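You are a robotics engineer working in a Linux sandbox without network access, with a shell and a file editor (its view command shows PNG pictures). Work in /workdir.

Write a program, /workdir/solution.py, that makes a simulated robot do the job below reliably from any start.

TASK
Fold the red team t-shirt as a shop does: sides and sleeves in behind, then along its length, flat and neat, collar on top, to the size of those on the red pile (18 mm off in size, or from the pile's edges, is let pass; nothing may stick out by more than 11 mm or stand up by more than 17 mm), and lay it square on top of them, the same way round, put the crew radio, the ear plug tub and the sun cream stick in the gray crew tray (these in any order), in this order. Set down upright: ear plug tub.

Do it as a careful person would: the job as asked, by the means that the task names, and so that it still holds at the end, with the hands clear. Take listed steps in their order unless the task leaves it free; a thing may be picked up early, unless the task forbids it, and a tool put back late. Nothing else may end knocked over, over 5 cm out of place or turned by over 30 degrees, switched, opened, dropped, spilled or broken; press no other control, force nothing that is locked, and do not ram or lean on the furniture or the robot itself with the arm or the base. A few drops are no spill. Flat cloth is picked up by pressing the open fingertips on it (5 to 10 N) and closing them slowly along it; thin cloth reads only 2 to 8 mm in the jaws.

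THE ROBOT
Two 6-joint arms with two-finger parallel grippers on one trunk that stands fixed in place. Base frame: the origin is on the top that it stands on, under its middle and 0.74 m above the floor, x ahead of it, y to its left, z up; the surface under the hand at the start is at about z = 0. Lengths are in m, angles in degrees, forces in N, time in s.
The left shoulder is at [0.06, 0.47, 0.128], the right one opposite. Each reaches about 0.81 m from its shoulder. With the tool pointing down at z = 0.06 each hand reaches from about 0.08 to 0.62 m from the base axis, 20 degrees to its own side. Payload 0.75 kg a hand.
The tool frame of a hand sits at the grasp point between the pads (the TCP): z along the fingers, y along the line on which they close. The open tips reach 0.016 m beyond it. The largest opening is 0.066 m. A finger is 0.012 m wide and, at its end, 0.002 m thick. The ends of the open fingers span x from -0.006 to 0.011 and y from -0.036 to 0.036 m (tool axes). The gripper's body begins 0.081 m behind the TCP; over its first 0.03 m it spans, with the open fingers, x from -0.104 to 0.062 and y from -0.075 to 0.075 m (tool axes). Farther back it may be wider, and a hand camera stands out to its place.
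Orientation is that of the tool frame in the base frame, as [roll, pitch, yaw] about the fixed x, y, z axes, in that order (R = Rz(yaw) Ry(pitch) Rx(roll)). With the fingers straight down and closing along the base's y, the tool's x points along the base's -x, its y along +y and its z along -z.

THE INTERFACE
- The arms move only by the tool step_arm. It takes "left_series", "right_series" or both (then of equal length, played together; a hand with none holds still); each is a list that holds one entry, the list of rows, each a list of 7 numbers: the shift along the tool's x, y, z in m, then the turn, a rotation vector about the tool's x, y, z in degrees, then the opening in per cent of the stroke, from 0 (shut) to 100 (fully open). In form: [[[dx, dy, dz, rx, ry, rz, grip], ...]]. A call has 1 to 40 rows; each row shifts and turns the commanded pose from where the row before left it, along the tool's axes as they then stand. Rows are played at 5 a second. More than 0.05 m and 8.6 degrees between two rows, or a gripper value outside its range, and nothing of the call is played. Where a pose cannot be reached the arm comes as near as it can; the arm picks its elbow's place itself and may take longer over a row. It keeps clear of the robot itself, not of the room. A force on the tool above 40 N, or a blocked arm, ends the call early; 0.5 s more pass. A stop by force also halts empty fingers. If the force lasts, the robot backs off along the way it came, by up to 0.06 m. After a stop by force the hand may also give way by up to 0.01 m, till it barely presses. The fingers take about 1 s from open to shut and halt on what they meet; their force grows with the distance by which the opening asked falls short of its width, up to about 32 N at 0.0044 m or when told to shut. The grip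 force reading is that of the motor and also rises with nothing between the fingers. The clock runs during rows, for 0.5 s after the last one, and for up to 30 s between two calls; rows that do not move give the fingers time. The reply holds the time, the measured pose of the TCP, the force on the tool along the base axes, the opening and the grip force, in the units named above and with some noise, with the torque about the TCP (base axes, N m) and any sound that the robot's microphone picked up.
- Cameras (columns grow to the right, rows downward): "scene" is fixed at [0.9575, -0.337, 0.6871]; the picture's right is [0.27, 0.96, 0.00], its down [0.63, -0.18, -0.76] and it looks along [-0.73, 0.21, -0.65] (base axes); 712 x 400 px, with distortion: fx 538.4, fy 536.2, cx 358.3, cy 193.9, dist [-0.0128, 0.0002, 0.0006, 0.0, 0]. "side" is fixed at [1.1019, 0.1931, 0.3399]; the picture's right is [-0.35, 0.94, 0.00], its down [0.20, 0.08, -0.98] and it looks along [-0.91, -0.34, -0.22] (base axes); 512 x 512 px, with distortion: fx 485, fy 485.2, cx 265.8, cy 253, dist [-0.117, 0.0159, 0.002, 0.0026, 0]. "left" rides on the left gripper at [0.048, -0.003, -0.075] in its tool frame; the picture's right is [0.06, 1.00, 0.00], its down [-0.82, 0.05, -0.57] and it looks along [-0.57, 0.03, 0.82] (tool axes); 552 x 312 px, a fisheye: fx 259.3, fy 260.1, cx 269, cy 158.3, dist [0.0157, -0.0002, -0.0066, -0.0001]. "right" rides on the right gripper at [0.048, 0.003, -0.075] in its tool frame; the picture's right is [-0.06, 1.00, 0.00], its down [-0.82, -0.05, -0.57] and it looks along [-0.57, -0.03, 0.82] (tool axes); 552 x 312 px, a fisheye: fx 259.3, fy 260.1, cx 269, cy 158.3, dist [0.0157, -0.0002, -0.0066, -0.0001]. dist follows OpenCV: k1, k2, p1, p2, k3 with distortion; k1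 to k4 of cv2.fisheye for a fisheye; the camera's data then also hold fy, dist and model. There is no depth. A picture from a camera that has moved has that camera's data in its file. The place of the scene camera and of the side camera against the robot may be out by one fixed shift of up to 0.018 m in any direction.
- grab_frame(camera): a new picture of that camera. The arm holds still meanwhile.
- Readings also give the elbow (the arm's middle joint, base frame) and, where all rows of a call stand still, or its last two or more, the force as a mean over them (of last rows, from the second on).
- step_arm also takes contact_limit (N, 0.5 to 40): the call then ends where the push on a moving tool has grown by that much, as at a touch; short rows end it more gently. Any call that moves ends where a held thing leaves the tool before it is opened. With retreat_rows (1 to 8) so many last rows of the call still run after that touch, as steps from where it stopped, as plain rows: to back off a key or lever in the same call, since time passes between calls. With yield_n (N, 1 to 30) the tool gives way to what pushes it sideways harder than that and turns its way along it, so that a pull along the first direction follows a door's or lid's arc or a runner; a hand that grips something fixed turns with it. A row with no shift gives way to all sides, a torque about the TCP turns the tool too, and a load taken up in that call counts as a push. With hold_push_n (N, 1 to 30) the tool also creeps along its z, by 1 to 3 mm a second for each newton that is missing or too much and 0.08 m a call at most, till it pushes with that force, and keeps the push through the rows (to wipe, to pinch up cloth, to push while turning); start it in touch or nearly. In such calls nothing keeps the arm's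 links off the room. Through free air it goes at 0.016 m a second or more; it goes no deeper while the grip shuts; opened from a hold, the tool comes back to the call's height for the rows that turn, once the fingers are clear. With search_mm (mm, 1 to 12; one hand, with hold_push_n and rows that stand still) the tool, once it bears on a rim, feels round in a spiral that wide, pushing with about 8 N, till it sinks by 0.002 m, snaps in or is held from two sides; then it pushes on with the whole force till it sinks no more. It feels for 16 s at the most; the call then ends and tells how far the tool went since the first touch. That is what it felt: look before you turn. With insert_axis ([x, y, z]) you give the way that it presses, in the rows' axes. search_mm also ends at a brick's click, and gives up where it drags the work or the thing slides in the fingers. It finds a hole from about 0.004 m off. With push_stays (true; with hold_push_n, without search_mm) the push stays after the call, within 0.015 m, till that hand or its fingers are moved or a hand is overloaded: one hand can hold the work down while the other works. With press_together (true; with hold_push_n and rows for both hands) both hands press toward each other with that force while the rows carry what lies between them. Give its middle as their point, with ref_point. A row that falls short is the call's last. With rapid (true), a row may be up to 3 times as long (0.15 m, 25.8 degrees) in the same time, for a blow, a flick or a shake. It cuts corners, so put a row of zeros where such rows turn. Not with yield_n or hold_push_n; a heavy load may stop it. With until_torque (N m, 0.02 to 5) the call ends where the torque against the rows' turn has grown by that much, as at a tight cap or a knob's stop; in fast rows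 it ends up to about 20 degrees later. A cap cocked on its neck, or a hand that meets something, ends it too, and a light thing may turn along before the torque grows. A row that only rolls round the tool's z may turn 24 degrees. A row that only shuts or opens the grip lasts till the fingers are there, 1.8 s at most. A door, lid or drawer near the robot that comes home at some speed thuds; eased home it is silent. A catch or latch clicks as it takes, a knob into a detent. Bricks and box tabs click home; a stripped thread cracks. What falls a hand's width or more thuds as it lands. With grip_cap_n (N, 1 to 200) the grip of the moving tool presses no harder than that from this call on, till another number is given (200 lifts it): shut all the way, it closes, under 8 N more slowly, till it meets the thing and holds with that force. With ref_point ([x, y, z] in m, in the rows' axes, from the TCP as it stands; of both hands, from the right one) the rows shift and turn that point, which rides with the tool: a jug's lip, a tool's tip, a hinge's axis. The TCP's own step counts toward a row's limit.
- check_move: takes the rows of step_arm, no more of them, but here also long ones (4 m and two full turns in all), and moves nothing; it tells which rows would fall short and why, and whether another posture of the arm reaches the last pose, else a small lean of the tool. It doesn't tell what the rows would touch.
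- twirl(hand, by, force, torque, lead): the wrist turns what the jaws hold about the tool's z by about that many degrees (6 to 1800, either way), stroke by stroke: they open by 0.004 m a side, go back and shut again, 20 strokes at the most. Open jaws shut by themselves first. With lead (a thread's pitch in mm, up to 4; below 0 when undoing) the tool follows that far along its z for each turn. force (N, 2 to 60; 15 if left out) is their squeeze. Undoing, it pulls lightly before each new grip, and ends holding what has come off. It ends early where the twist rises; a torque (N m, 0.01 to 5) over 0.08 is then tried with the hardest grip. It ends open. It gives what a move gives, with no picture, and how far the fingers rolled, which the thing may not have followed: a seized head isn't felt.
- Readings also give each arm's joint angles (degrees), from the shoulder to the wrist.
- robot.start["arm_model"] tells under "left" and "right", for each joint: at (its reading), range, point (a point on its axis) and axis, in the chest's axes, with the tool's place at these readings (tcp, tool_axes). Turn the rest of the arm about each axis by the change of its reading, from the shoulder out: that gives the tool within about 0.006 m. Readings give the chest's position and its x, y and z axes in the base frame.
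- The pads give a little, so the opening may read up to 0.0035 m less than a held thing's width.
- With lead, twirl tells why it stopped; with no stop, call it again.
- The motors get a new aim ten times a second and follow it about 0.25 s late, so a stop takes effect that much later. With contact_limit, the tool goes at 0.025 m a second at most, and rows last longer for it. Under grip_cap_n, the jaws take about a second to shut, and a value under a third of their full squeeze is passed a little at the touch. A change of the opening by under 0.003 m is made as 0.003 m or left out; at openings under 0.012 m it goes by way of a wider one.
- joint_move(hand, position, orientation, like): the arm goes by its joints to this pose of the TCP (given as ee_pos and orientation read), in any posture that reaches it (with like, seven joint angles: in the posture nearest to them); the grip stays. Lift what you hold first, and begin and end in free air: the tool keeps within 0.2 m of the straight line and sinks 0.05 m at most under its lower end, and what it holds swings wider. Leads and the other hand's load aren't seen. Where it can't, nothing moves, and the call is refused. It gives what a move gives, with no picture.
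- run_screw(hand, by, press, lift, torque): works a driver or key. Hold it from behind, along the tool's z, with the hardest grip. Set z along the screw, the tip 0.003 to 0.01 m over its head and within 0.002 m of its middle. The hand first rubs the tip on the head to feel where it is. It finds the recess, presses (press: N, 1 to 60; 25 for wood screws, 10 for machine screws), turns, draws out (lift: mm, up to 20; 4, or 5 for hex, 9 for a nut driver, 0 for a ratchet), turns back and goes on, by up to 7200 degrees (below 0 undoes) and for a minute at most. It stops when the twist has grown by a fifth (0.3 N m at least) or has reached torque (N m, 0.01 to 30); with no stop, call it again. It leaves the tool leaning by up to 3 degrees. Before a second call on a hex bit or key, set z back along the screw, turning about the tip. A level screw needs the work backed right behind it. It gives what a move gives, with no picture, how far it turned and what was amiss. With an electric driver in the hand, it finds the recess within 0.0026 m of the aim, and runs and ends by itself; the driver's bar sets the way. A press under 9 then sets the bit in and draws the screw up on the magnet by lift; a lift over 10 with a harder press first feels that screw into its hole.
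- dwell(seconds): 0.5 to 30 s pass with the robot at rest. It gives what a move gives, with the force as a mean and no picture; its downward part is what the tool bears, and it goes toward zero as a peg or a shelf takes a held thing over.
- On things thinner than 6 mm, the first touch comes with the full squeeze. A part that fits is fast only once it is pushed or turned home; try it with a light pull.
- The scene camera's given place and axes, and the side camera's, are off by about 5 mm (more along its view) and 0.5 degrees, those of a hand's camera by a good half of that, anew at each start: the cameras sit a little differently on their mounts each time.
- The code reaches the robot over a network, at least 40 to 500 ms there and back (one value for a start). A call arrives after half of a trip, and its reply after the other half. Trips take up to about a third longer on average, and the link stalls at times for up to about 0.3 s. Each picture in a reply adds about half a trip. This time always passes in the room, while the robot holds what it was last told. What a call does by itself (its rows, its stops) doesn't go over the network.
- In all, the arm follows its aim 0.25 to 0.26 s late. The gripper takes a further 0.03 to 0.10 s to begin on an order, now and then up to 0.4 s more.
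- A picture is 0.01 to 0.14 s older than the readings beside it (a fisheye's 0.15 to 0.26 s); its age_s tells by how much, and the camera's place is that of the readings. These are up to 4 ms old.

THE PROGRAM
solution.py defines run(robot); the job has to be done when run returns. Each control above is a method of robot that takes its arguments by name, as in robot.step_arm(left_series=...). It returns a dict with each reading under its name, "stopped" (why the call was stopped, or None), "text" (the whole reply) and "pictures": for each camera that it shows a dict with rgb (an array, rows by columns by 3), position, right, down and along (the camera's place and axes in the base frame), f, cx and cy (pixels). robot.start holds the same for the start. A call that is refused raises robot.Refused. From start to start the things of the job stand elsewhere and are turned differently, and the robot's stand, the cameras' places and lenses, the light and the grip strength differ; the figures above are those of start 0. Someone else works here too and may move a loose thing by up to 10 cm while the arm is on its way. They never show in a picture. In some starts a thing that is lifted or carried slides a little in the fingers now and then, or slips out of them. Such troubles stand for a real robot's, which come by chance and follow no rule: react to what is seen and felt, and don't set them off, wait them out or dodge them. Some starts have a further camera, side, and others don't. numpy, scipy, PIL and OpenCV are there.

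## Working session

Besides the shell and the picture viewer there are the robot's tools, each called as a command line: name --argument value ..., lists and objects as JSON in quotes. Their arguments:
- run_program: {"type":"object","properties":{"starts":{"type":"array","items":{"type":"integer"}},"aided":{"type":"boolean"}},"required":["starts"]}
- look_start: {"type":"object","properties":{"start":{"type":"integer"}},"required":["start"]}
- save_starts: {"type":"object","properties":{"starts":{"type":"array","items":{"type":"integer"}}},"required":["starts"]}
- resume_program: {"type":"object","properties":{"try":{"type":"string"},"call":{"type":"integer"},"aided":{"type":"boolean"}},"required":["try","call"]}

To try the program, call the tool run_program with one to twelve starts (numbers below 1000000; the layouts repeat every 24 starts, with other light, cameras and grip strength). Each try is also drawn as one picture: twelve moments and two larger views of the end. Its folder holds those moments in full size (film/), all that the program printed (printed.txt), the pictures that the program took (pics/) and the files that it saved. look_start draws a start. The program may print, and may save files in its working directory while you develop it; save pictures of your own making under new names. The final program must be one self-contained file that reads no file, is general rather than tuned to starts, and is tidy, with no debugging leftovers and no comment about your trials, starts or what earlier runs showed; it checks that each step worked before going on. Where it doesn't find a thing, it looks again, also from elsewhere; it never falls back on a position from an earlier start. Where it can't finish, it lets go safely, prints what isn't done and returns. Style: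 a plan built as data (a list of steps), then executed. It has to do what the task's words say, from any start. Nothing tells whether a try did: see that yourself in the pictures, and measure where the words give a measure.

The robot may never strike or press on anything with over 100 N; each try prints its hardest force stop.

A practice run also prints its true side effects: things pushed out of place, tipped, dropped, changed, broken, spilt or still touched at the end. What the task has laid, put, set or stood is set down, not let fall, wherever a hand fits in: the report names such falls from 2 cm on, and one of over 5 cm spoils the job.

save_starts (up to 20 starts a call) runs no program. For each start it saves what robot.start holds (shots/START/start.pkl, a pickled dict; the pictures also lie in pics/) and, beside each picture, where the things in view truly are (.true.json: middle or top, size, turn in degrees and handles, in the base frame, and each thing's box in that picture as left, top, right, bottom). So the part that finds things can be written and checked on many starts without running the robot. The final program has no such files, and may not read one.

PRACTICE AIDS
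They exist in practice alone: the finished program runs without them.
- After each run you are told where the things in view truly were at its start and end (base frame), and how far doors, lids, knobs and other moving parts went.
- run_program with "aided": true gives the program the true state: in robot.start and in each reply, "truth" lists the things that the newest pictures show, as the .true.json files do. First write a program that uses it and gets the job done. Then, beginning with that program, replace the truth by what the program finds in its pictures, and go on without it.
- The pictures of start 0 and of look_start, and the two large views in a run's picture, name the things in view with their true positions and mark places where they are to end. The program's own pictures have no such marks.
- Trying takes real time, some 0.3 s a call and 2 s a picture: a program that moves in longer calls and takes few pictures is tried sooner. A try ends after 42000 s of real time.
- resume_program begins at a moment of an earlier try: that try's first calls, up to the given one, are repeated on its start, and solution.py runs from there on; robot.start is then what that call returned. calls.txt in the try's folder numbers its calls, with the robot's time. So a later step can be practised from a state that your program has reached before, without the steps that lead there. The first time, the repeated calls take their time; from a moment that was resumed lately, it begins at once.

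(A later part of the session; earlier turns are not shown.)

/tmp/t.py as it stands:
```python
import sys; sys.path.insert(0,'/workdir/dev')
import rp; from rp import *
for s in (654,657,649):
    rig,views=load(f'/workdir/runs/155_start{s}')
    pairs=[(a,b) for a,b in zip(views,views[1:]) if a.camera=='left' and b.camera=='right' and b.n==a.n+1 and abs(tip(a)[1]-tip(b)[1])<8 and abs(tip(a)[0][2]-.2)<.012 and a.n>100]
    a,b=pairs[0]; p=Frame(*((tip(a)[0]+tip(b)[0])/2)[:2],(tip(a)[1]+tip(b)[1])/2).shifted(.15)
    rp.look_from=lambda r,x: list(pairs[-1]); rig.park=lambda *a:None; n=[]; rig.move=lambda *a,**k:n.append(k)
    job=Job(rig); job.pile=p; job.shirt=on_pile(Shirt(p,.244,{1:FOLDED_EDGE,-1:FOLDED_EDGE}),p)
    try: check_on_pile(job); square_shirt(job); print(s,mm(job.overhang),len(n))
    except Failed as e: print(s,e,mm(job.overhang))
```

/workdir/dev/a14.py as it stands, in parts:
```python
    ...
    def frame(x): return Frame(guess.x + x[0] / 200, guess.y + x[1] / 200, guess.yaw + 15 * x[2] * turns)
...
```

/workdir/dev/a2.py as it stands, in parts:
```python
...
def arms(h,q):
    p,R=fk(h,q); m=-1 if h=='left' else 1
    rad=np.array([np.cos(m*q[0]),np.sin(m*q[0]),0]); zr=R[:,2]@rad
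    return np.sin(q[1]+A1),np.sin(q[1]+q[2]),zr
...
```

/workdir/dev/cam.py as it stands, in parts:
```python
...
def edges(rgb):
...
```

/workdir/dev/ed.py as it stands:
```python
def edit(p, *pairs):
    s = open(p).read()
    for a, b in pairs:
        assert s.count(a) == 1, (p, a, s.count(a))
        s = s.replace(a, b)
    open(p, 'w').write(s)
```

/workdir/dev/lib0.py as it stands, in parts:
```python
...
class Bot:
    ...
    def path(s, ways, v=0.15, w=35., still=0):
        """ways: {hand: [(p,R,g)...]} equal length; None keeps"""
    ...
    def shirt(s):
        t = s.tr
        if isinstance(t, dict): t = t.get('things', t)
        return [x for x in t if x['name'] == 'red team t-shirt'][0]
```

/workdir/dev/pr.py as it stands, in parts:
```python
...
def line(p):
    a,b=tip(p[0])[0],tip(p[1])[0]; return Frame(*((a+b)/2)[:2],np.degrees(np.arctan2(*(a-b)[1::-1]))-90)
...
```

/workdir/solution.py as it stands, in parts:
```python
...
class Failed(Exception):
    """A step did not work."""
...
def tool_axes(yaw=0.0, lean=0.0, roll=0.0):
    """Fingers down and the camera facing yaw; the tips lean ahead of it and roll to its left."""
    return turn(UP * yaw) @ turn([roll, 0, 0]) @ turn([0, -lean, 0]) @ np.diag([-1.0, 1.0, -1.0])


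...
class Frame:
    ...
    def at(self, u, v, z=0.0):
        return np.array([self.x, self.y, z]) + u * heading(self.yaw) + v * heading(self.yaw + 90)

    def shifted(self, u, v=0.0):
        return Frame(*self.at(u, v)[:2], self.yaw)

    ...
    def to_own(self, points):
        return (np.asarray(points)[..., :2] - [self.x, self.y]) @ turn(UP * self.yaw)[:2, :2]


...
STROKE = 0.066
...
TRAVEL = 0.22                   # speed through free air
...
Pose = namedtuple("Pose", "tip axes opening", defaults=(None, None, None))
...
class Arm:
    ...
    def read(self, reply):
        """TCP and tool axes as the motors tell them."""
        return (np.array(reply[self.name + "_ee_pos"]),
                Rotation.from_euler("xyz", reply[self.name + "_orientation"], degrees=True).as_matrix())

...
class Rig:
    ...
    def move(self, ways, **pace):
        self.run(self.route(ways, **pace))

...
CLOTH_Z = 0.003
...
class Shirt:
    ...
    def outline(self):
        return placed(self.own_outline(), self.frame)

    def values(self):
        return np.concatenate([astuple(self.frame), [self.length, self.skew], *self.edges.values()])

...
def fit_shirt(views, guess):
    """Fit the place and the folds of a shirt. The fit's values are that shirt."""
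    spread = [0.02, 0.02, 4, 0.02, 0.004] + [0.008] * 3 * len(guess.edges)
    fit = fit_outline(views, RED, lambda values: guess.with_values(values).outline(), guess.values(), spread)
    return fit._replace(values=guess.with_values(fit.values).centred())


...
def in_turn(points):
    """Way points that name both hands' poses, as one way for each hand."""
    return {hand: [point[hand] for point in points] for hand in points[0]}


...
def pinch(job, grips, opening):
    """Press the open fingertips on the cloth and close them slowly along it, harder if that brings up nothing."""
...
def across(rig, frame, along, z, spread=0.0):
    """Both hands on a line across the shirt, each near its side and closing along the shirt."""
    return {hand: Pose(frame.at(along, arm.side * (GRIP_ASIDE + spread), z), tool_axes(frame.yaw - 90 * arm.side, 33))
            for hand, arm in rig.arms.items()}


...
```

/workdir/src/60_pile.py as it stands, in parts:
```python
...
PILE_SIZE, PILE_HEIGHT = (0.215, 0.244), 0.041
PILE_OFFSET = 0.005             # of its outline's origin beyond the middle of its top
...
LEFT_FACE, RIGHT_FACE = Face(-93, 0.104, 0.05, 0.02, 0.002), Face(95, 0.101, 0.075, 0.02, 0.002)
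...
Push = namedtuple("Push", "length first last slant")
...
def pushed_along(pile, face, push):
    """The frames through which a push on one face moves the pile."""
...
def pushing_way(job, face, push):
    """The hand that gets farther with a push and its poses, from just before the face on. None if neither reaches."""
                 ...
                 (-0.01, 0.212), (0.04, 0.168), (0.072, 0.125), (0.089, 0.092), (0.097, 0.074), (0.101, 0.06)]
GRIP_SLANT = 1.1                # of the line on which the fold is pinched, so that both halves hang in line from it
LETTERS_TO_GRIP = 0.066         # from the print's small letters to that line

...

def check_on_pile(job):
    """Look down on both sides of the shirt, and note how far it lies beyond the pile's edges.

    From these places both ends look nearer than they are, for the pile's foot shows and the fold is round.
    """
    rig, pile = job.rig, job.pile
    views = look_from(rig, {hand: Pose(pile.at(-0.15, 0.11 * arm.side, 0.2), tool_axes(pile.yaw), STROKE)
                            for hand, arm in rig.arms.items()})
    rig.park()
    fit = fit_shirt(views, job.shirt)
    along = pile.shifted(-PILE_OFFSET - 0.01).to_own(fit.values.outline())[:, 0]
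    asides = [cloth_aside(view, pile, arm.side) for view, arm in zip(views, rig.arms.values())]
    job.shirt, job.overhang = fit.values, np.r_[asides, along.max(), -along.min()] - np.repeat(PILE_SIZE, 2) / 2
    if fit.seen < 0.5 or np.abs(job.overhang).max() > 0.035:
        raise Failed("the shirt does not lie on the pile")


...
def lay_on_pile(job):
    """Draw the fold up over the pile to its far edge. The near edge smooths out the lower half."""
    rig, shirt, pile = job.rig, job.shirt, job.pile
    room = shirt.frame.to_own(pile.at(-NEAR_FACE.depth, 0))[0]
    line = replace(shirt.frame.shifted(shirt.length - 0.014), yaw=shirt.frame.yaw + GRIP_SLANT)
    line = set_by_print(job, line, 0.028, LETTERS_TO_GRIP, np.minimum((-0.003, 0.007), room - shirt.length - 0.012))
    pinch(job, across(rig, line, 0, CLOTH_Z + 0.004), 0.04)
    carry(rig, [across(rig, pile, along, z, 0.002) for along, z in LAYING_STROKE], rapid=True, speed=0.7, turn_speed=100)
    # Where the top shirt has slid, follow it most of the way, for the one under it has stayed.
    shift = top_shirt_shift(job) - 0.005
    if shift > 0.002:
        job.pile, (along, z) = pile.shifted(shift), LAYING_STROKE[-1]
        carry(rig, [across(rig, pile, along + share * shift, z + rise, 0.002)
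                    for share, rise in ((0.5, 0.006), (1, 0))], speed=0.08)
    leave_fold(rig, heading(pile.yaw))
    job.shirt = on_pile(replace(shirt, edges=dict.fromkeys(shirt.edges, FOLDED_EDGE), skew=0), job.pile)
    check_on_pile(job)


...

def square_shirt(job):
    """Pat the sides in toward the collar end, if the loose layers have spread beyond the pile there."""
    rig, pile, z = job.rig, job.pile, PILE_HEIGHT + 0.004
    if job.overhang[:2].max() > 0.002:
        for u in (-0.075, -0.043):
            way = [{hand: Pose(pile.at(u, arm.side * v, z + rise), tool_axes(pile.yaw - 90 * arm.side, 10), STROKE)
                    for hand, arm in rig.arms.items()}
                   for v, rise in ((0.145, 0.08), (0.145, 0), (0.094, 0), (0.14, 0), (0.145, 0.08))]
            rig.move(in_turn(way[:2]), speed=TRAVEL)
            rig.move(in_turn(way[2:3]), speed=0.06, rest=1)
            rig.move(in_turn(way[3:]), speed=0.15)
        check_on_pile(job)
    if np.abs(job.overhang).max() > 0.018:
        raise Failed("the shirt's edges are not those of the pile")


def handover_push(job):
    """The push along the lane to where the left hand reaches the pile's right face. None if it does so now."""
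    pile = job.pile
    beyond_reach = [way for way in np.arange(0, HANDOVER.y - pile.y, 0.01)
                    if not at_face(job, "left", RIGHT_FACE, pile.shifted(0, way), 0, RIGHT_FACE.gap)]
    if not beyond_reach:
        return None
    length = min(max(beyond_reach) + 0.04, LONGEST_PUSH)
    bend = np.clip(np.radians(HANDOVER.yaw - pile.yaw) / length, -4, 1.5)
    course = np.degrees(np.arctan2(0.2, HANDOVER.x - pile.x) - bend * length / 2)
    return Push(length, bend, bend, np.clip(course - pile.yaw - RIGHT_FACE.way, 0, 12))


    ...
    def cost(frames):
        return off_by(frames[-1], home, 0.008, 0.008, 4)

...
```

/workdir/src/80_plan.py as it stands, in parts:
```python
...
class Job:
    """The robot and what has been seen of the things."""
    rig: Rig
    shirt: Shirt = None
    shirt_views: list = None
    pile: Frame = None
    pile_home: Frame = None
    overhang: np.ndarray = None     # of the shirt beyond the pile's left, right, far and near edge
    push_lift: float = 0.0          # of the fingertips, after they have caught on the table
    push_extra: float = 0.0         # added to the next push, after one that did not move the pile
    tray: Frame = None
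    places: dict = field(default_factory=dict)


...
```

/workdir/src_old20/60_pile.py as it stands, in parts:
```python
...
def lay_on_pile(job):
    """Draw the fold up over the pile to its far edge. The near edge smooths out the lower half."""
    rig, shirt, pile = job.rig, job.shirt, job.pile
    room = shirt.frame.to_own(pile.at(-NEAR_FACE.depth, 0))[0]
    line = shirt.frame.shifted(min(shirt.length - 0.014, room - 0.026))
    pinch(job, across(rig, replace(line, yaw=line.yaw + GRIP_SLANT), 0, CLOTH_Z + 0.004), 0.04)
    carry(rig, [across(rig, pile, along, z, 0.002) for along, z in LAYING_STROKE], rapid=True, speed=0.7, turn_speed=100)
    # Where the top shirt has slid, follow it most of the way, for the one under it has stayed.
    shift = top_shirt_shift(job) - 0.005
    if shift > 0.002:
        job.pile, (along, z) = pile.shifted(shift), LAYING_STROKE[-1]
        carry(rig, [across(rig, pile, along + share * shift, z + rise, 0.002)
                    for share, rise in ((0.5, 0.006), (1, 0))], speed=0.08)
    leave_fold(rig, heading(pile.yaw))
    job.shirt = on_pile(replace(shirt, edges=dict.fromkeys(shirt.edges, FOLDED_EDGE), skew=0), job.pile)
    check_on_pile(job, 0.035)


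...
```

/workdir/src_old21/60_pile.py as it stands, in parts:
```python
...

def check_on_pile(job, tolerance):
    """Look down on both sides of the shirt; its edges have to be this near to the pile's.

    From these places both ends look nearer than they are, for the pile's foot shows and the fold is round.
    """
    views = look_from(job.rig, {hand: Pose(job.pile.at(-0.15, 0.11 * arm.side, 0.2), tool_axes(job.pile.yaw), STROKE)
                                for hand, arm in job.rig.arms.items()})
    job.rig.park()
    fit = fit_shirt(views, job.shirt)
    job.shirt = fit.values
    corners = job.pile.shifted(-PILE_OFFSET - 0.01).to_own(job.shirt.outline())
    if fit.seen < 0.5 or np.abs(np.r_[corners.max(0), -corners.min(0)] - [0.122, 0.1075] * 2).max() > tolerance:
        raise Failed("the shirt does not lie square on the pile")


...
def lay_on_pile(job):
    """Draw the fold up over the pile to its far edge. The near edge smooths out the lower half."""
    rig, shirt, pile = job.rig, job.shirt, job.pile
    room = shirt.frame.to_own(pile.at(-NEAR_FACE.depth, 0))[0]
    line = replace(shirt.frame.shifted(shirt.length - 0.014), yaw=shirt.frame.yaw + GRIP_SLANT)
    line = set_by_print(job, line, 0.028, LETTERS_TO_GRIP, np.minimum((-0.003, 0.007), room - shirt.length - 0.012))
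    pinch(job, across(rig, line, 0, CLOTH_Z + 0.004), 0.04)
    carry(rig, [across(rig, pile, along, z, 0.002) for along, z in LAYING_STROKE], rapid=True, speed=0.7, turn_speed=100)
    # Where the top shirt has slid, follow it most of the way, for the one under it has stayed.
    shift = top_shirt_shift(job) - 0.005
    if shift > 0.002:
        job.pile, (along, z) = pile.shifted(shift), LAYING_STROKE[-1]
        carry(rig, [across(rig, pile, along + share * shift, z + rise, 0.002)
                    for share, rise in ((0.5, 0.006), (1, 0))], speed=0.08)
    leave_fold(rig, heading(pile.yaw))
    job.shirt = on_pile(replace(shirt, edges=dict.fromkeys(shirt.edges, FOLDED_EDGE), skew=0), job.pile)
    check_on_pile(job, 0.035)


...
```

View /workdir/view/a.png

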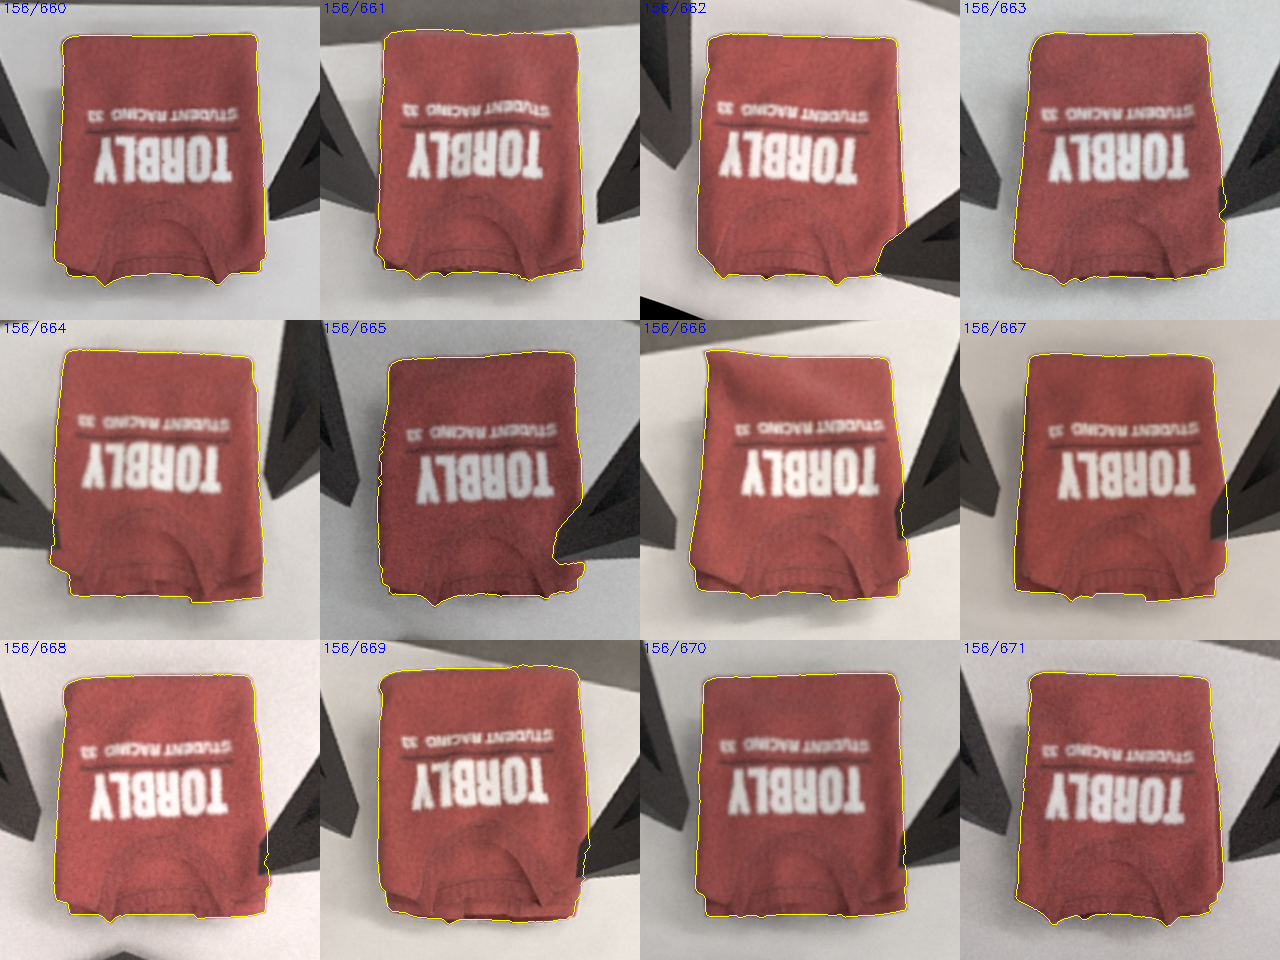

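View /workdir/view/zn.png

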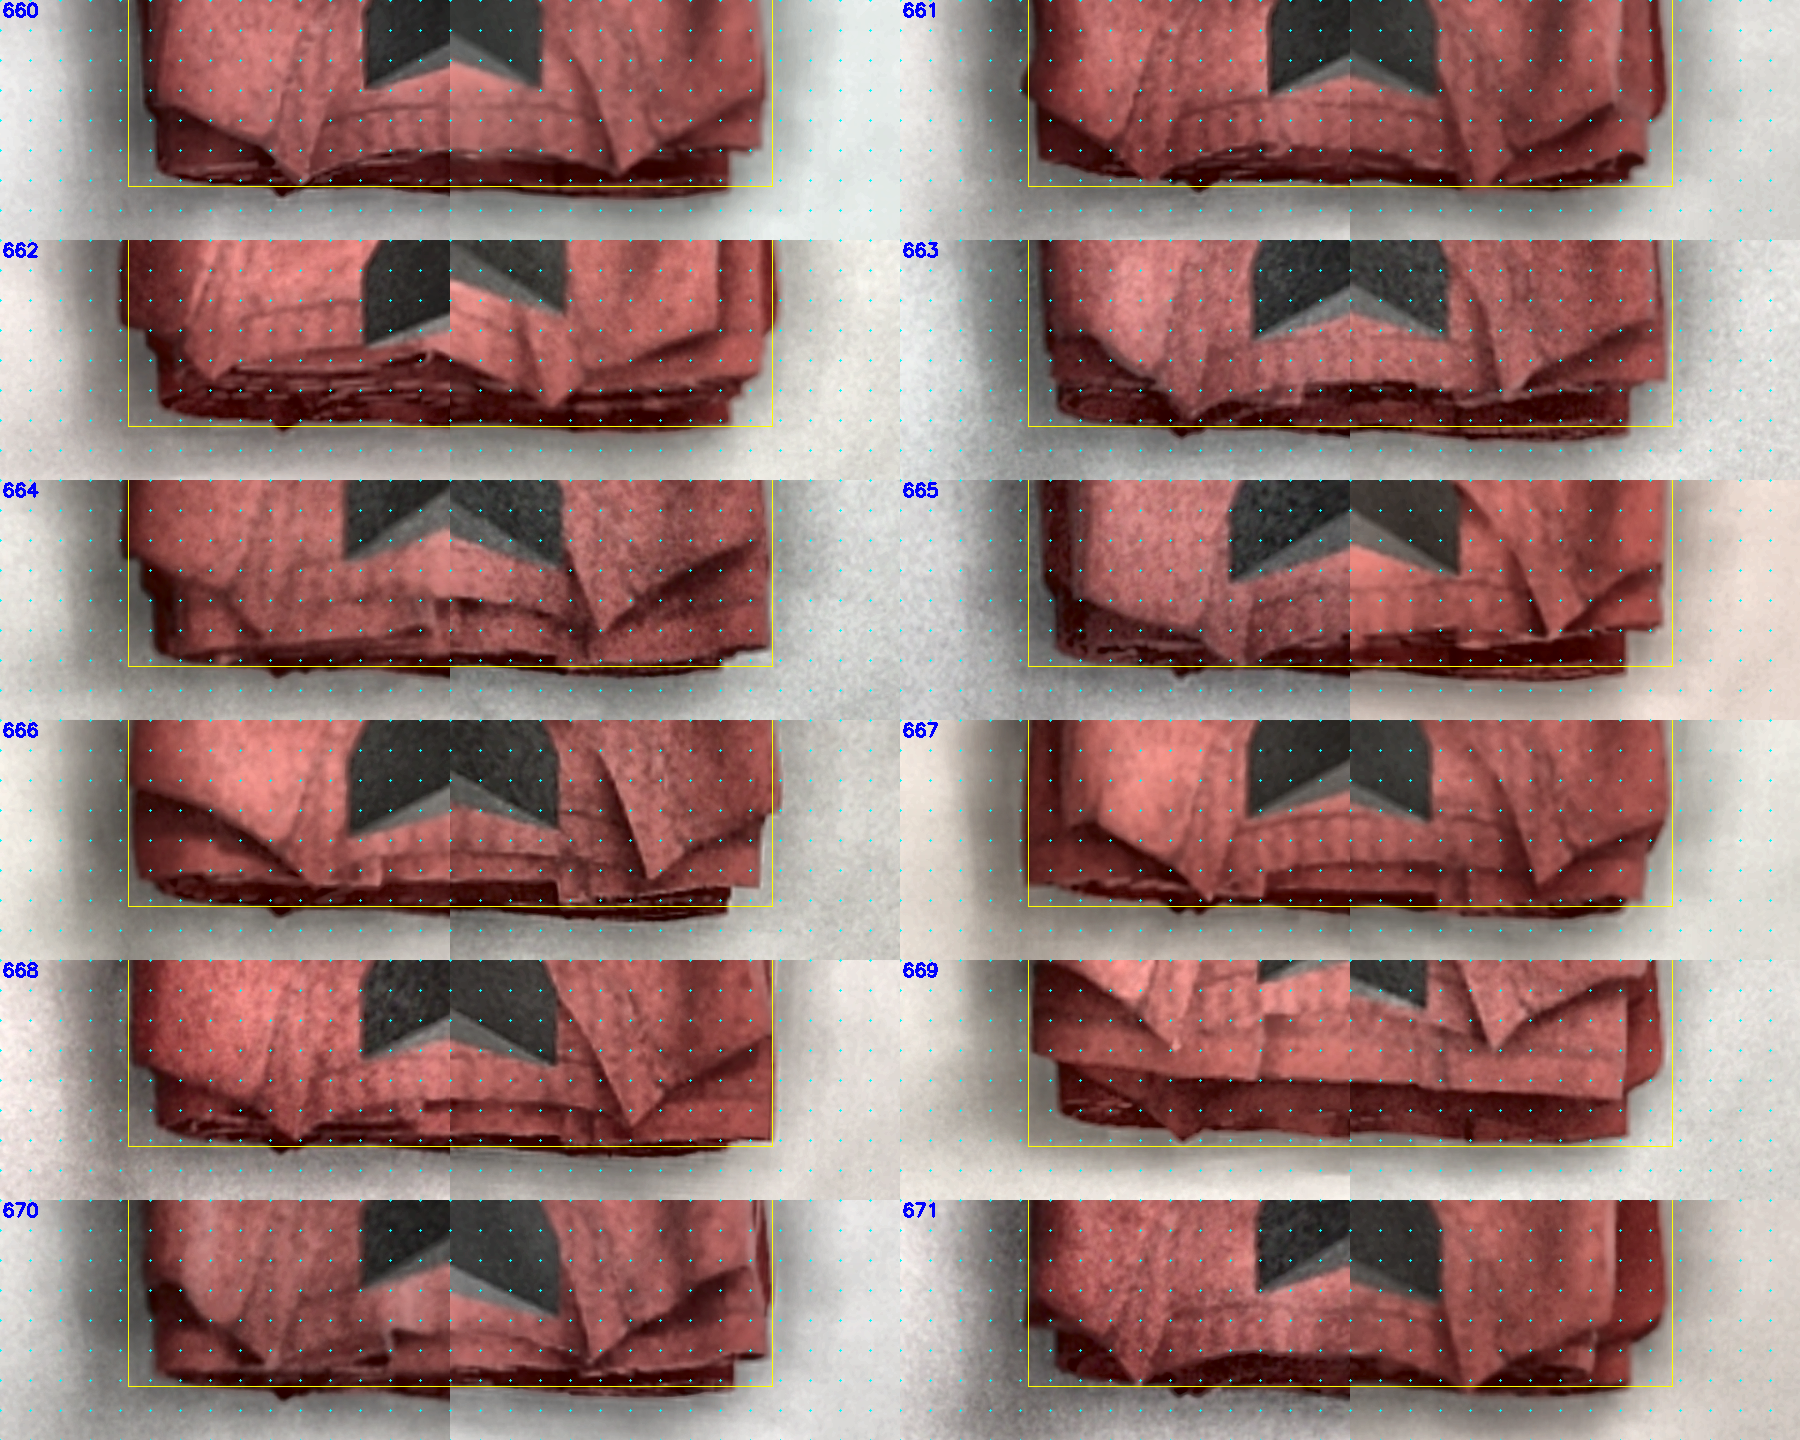

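```bash
cd /workdir; cat dev/sh.py | head -30; python3 - <<'E'
import numpy as np
D={648:([.342,.554],[.244,.473],[.224,.511],[.239,.505],[.343,.547,118]),
649:([.38,.49],[.256,.435],[.265,.491],[.266,.489],[.368,.489,94]),
650:([.419,.404],[.291,.358],[.293,.421],[.306,.412],[.403,.406,92]),
651:([.424,.483],[.3,.421],[.306,.508],[.311,.499],[.413,.481,91]),
652:([.405,.491],[.277,.458],[.289,.514],[.293,.522],[.387,.49,82]),
653:([.395,.476],[.28,.418],[.276,.473],[.28,.455],[.384,.477,100]),
654:([.327,.504],[.238,.407],[.215,.459],[.227,.461],[.318,.496,119]),
655:([.382,.472],[.289,.37],[.252,.441],[.277,.437],[.373,.468,113]),
656:([.369,.475],[.24,.469],[.261,.521],[.262,.52],[.359,.476,76]),
658:([.405,.487],[.3,.416],[.284,.466],[.294,.455],[.403,.484,106]),
659:([.427,.507],[.299,.443],[.301,.523],[.32,.502],[.418,.5,95]),
660:([.409,.457],[.289,.425],[.287,.478],[.29,.457],[.401,.457,91]),
661:([.489,.431],[.359,.391],[.374,.462],[.376,.447],[.482,.426,87]),
662:([.37,.435],[.265,.353],[.26,.4],[.257,.415],[.365,.424,111]),
663:([.423,.48],[.305,.427],[.299,.495],[.308,.475],[.413,.478,95]),
664:([.384,.489],[.246,.473],[.269,.522],[.278,.518],[.373,.49,80]),
665:([.354,.505],[.25,.434],[.234,.476],[.247,.457],[.345,.507,111]),
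666:([.416,.425],[.282,.403],[.3,.476],[.305,.434],[.408,.427,82]),
667:([.39,.483],[.266,.427],[.26,.501],[.279,.461],[.381,.482,99]),
668:([.332,.536],[.232,.446],[.215,.505],[.229,.491],[.325,.535,115]),
669:([.435,.491],[.317,.427],[.303,.482],[.332,.464],[.44,.485,101]),
670:([.387,.482],[.274,.405],[.265,.478],[.276,.467],[.377,.478,103]),
671:([.435,.532],[.319,.486],[.323,.524],[.319,.511],[.43,.522,105])}
R=[]
for k,(m,h1,h2,n,s) in D.items():
    a=np.radians(s[2]-90); A=np.array([[np.cos(a),np.sin(a)],[-np.sin(a),np.cos(a)]]); f=lambda p:np.round(A@(np.array(p)-s[:2])*1e3).astype(int).tolist()
    R.append(f(m)+f(h1)+f(h2)+f(n))
    if k>659: print(k,'mid',f(m),'hem',f(h1),f(h2),'neck',f(n))
R=np.array(R); print(R.mean(0).round(1),R.std(0).round(1))
E
grep -n "def letters_offset" -A32 src/*.py | cut -d- -f3-
```

```text
# sh.py RUNS: shear between the halves after the lay
import sys; sys.path.insert(0,'/workdir/dev')
from rp import *
from l6 import slabs
from tl import top
import re
def fits(d):
    o={};step=None;grip={}
    for l in open(d+'/log.txt'):
        if l.startswith('== '): step=l.split()[1]
        m=re.match(r'   shirt fit   \((\S+),(\S+),(\S+)\) len (\S+) skew (\S+) -1:(\[.*?\])(?: 1:(\[.*\]))? misfit',l)
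        if m: o.setdefault(step,[]).append(dict(f=Frame(float(m[1])/1e3,float(m[2])/1e3,float(m[3])),len=float(m[4]),skew=float(m[5]),r=json.loads(m[6]),l=json.loads(m[7] or '0')))
        m=re.findall(r'[lr] (\[[^\]]*\]) e\S+ \S+ \S+ F\S+ \S+ \S+ w(\S+)',l)
        if len(m)==2 and 'work_cloth' in l: grip.setdefault(step,[]).append([(np.array(json.loads(a))/1e3,float(w)) for a,w in m])
    return o,grip
rows=[]
for a in sys.argv[1:]:
  for d in sorted(glob.glob(f'/workdir/runs/{a}*')):
    try:
        o=slabs(d); F,G=fits(d); last='smooth' if 'smooth' in o else 'lay'; p0=o['fetch',True]; E=[]
        for c,side in zip([c for c in pickle.load(open(d+f'/{last}.pkl','rb')) if c['name'] in HANDS][-2:],(1,-1)):
            im=top(c,p0.x,p0.y,p0.yaw,0.058,box=False).astype(float); red=(im[...,2]>1.25*im[...,1])&(im[...,2]>45); red=ndimage.binary_opening(red,iterations=1)
            red=red[:,:160] if side>0 else red[:,:159:-1]
            e=np.where(red.any(1),160-red.argmax(1),0); E.append(int(e[200:285].max()))
    except Exception as e: print(d,repr(e)); continue
    def nh(s,f): return f.to_own(s[2]/1e3)[1]*1e3, f.to_own(s[1][:2]/1e3)[:,1].mean()*1e3
    f0=F['left'][-1]; n0,h0=nh(o['left'],f0['f']); f1=F['length'][-1]; n1,h1=nh(o['length'],f1['f']); n2,h2=nh(o[last],p0); f2=F['lay'][0]
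    g1,g2=G['length'][0],G['lay'][-2]
    du1=(f0['f'].to_own(g1[0][0])-f0['f'].to_own(g1[1][0]))[0]*1e3; du2=(f1['f'].to_own(g2[0][0])-f1['f'].to_own(g2[1][0]))[0]*1e3
    sl=lambda s:(s[1][3][1]-s[1][2][1])
660 mid [8, 0] hem [-113, -30] [-114, 23] neck [-111, 2]
661 mid [7, 5] hem [-121, -41] [-110, 30] neck [-107, 15]
662 mid [9, 8] hem [-119, -30] [-107, 15] neck [-104, 30]
663 mid [10, 1] hem [-112, -41] [-112, 27] neck [-105, 6]
664 mid [11, 1] hem [-122, -39] [-108, 13] neck [-98, 11]
665 mid [8, -5] hem [-115, -34] [-115, 11] neck [-109, -12]
666 mid [8, -1] hem [-121, -41] [-114, 33] neck [-103, -7]
667 mid [9, 0] hem [-122, -36] [-117, 38] neck [-104, -5]
668 mid [7, -2] hem [-122, -41] [-112, 19] neck [-106, 1]
669 mid [-4, 7] hem [-132, -33] [-135, 23] neck [-110, 0]
670 mid [11, 2] hem [-117, -48] [-109, 25] neck [-101, 12]
671 mid [7, 8] hem [-117, -6] [-103, 30] neck [-110, 18]
[   9.     1.8 -117.4  -38.7 -111.9   21.8 -104.2    8.2] [ 4.4  3.6  5.5 10.8  7.5  7.8  4.9  9.9]
src/40_calibrate.py:92:def letters_offset(views, line, level, asides):
    """How far the print's row of small letters lies beyond a line, at these places along it. 0 if it is not seen."""
    u, v = np.meshgrid(np.arange(-0.014, 0.018, 0.001), np.arange(-0.085, 0.086, 0.001))
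    grid = np.dstack([line.to_table(np.dstack([u, v])), np.full_like(u, level)])
    white = sum(view.sample(view.mask(RED) & (view.hsv[..., 1] < RED.saturation[0]) & (view.rgb[..., 1] > 0.4), grid)
                for view in views) > 0.5
    if white.sum() < 300:
        return np.zeros(len(asides))
    row = [np.percentile(u[white], 75) - 0.002]
    for _ in range(5):
        letters = white & (np.abs(u - np.polyval(row, v)) < 0.009)
        row = np.polyfit(v[letters], u[letters], 1)
    return np.polyval(row, asides) * (np.ptp(v[letters]) > 0.1)


# ---------------------------------------------------------------- calibration on the open shirt

# Looks for the left hand, mirrored for the right: u, v, height, yaw, lean, roll.
SEARCH_LOOKS = [(0.20, 0.18, 0.24, -20, -10, 0), (0.34, 0.24, 0.26, -60, -5, 0), (0.20, 0.36, 0.28, 0, -10, 0)]
CALIBRATION_LOOKS = [(0.10, 0.14, 0.22, 0, -15, 0), (0.16, 0.20, 0.13, 35, 0, 0), (0.05, 0.06, 0.08, 0, 0, 0),
                     (0.16, 0.16, 0.12, -40, 0, 22), (0.26, 0.20, 0.17, -85, 0, 0), (0.36, 0.22, 0.10, -110, 10, 0),
                     (0.38, 0.16, 0.09, -20, 15, -20), (0.30, 0.14, 0.18, 10, 5, 0)]


def look_with_each_hand(rig, frame, looks):
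    views = []
    for hand, arm in rig.arms.items():
        for u, v, z, yaw, lean, roll in looks:
            axes = tool_axes(frame.yaw + yaw * arm.side, lean, roll * arm.side)
            views += look_from(rig, {hand: Pose(frame.at(u, v * arm.side, z), axes, STROKE)})
        rig.park([hand])
    return views
```

```bash
cd /workdir; python3 - <<'E'
import sys; sys.path.insert(0,'dev')
from ed import edit
s=open('src/60_pile.py').read(); i=s.index('def square_shirt(job):'); j=s.index('def handover_push(job):')
s=s[:i]+'''def square_shirt(job):
    """Pat both sides in near the collar, where the loose layers spread."""
    rig, pile, z = job.rig, job.pile, PILE_HEIGHT + 0.004
    for u in (-0.075, -0.043):
        way = [{hand: Pose(pile.at(u, arm.side * v, z + rise), tool_axes(pile.yaw - 90 * arm.side, 10), STROKE)
                for hand, arm in rig.arms.items()}
               for v, rise in ((0.145, 0.08), (0.145, 0), (0.094, 0), (0.14, 0), (0.145, 0.08))]
        rig.move(in_turn(way[:2]), speed=TRAVEL)
        rig.move(in_turn(way[2:3]), speed=0.06, rest=1)
        rig.move(in_turn(way[3:]), speed=0.15)
    check_on_pile(job, 0.018)


'''+s[j:]
s=s.replace('    check_on_pile(job)\n','    check_on_pile(job, 0.035)\n')
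open('src/60_pile.py','w').write(s)
edit('src/60_pile.py',
('def check_on_pile(job):\n    """Look down on both sides of the shirt, and note how far it lies beyond the pile\'s edges.',
 'def check_on_pile(job, tolerance):\n    """Look down on both sides of the shirt; its edges have to be this near to the pile\'s.'),
('''    fit = fit_shirt(views, job.shirt)
    along = pile.shifted(-PILE_OFFSET - 0.01).to_own(fit.values.outline())[:, 0]
''','''    fit = fit_shirt(views, job.shirt)
    job.shirt = fit.values
    along = pile.shifted(-PILE_OFFSET - 0.01).to_own(job.shirt.outline())[:, 0]
'''),
('''    job.shirt, job.overhang = fit.values, np.r_[asides, along.max(), -along.min()] - np.repeat(PILE_SIZE, 2) / 2
    if fit.seen < 0.5 or np.abs(job.overhang).max() > 0.035:
        raise Failed("the shirt does not lie on the pile")
''','''    overhang = np.r_[asides, along.max(), -along.min()] - np.repeat(PILE_SIZE, 2) / 2
    if fit.seen < 0.5 or np.abs(overhang).max() > tolerance:
        raise Failed("the shirt does not lie square on the pile")
'''),
('''GRIP_SLANT = 1.1                # of the line on which the fold is pinched, so that both halves hang in line from it
''','''PRINT_SLANT = 1.1               # of the print to the gathered shirt's outline
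GRIP_SLANT = -0.4               # to the print, of the line on which the fold is pinched; both halves hang in line from it
'''),
('yaw=shirt.frame.yaw + GRIP_SLANT)','yaw=shirt.frame.yaw + PRINT_SLANT)'),
('    pinch(job, across(rig, line, 0, CLOTH_Z + 0.004), 0.04)','    pinch(job, across(rig, replace(line, yaw=line.yaw + GRIP_SLANT), 0, CLOTH_Z + 0.004), 0.04)'))
edit('src/80_plan.py',('''    overhang: np.ndarray = None     # of the shirt beyond the pile's left, right, far and near edge
''',''))
E
cat src/[0-9]*.py > solution.py; python3 -m py_compile solution.py; cp solution.py dev/final_157.py; cp -r src src_old24; diff dev/final_156.py solution.py; sed -i 's/check_on_pile(job); /check_on_pile(job,.035); /; s/,mm(job.overhang)//g' /tmp/t.py; python3 /tmp/t.py; awk 'length>130' solution.py | wc -l; grep -n "overhang" solution.py
```

```text
1050c1050,1051
< GRIP_SLANT = 1.1                # of the line on which the fold is pinched, so that both halves hang in line from it
---
> PRINT_SLANT = 1.1               # of the print to the gathered shirt's outline
> GRIP_SLANT = -0.4               # to the print, of the line on which the fold is pinched; both halves hang in line from it
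1061,1062c1062,1063
< def check_on_pile(job):
<     """Look down on both sides of the shirt, and note how far it lies beyond the pile's edges.
---
> def check_on_pile(job, tolerance):
>     """Look down on both sides of the shirt; its edges have to be this near to the pile's.
1071c1072,1073
<     along = pile.shifted(-PILE_OFFSET - 0.01).to_own(fit.values.outline())[:, 0]
---
>     job.shirt = fit.values
>     along = pile.shifted(-PILE_OFFSET - 0.01).to_own(job.shirt.outline())[:, 0]
1073,1075c1075,1077
<     job.shirt, job.overhang = fit.values, np.r_[asides, along.max(), -along.min()] - np.repeat(PILE_SIZE, 2) / 2
<     if fit.seen < 0.5 or np.abs(job.overhang).max() > 0.035:
<         raise Failed("the shirt does not lie on the pile")
---
>     overhang = np.r_[asides, along.max(), -along.min()] - np.repeat(PILE_SIZE, 2) / 2
>     if fit.seen < 0.5 or np.abs(overhang).max() > tolerance:
>         raise Failed("the shirt does not lie square on the pile")
1092c1094
<     line = replace(shirt.frame.shifted(shirt.length - 0.014), yaw=shirt.frame.yaw + GRIP_SLANT)
---
>     line = replace(shirt.frame.shifted(shirt.length - 0.014), yaw=shirt.frame.yaw + PRINT_SLANT)
1094c1096
<     pinch(job, across(rig, line, 0, CLOTH_Z + 0.004), 0.04)
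---
>     pinch(job, across(rig, replace(line, yaw=line.yaw + GRIP_SLANT), 0, CLOTH_Z + 0.004), 0.04)
1104c1106
<     check_on_pile(job)
---
>     check_on_pile(job, 0.035)
1118c1120
<     check_on_pile(job)
---
>     check_on_pile(job, 0.035)
1122c1124
<     """Pat the sides in toward the collar end, if the loose layers have spread beyond the pile there."""
---
>     """Pat both sides in near the collar, where the loose layers spread."""
1124,1134c1126,1133
<     if job.overhang[:2].max() > 0.002:
<         for u in (-0.075, -0.043):
<             way = [{hand: Pose(pile.at(u, arm.side * v, z + rise), tool_axes(pile.yaw - 90 * arm.side, 10), STROKE)
<                     for hand, arm in rig.arms.items()}
<                    for v, rise in ((0.145, 0.08), (0.145, 0), (0.094, 0), (0.14, 0), (0.145, 0.08))]
<             rig.move(in_turn(way[:2]), speed=TRAVEL)
<             rig.move(in_turn(way[2:3]), speed=0.06, rest=1)
<             rig.move(in_turn(way[3:]), speed=0.15)
<         check_on_pile(job)
<     if np.abs(job.overhang).max() > 0.018:
<         raise Failed("the shirt's edges are not those of the pile")
---
>     for u in (-0.075, -0.043):
>         way = [{hand: Pose(pile.at(u, arm.side * v, z + rise), tool_axes(pile.yaw - 90 * arm.side, 10), STROKE)
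>                 for hand, arm in rig.arms.items()}
>                for v, rise in ((0.145, 0.08), (0.145, 0), (0.094, 0), (0.14, 0), (0.145, 0.08))]
>         rig.move(in_turn(way[:2]), speed=TRAVEL)
>         rig.move(in_turn(way[2:3]), speed=0.06, rest=1)
>         rig.move(in_turn(way[3:]), speed=0.15)
>     check_on_pile(job, 0.018)
1525d1523
<     overhang: np.ndarray = None     # of the shirt beyond the pile's left, right, far and near edge
654 6
657 the shirt does not lie square on the pile
649 6
1
1075:    overhang = np.r_[asides, along.max(), -along.min()] - np.repeat(PILE_SIZE, 2) / 2
1076:    if fit.seen < 0.5 or np.abs(overhang).max() > tolerance:
```

```bash
cd /workdir; awk 'length>128 {print FILENAME": "FNR": "$0}' src/*.py; sed -n 1044,1056p solution.py; grep -nE "open\(|pickle|truth|TODO|debug|start [0-9]|run [0-9]" solution.py
```

```text
src/50_fold.py: 134:     down = [taut(travel * (1 - out) - LAYING_DRAG, height + (0.013 - height) * sunk, 0.005 * (1 - out), 30 * min(1, 2.4 - 2 * out))
src/60_pile.py: 291:             face, push = min((choice for choice in choices if pushing_way(job, *choice)), default=(RIGHT_FACE, Push(0, 0, 0, 0)),


# The fold's way onto the pile, one point a row: along the pile from its middle, and the height.
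# A flatter climb shoves the pile's top shirt along, and a steeper one lets the side folds fall open.
LAYING_STROKE = [(-0.152, 0.035), (-0.143, 0.062), (-0.128, 0.098), (-0.108, 0.14), (-0.083, 0.19), (-0.06, 0.237),
                 (-0.01, 0.212), (0.04, 0.168), (0.072, 0.125), (0.089, 0.092), (0.097, 0.074), (0.101, 0.06)]
PRINT_SLANT = 1.1               # of the print to the gathered shirt's outline
GRIP_SLANT = -0.4               # to the print, of the line on which the fold is pinched; both halves hang in line from it
LETTERS_TO_GRIP = 0.066         # from the print's small letters to that line


def cloth_aside(view, pile, side):
    """How far from the pile's axis there is cloth on one side. The far end, which is never the wider one, is left out."""
```

```bash
cd /workdir; python3 - <<'E'
import sys; sys.path.insert(0,'dev')
from ed import edit
edit('src/50_fold.py',('height + (0.013 - height) * sunk, 0.005 * (1 - out), 30','height + (0.013 - height) * sunk,\n                 0.005 * (1 - out), 30'))
edit('src/60_pile.py',('''if pushing_way(job, *choice)), default=(RIGHT_FACE, Push(0, 0, 0, 0)),
                             key=lambda choice: cost(pushed_along(job.pile, *choice)))''','''if pushing_way(job, *choice)),
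                             key=lambda choice: cost(pushed_along(job.pile, *choice)), default=(RIGHT_FACE, Push(0, 0, 0, 0)))'''))
E
cat src/[0-9]*.py > solution.py; python3 -c "import solution; print([s.name for s in solution.PLAN])"; diff dev/final_157.py solution.py; cp solution.py dev/final_157.py; cp src/* src_old24/ 2>/dev/null
```

```text
['shirt', 'pile', 'right', 'left', 'length', 'fetch', 'lay', 'smooth', 'square', 'return', 'stick', 'tub', 'radio', 'tray']
834c834,835
<     down = [taut(travel * (1 - out) - LAYING_DRAG, height + (0.013 - height) * sunk, 0.005 * (1 - out), 30 * min(1, 2.4 - 2 * out))
---
>     down = [taut(travel * (1 - out) - LAYING_DRAG, height + (0.013 - height) * sunk,
>                  0.005 * (1 - out), 30 * min(1, 2.4 - 2 * out))
1163,1164c1164,1165
<             face, push = min((choice for choice in choices if pushing_way(job, *choice)), default=(RIGHT_FACE, Push(0, 0, 0, 0)),
<                              key=lambda choice: cost(pushed_along(job.pile, *choice)))
---
>             face, push = min((choice for choice in choices if pushing_way(job, *choice)),
>                              key=lambda choice: cost(pushed_along(job.pile, *choice)), default=(RIGHT_FACE, Push(0, 0, 0, 0)))
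```

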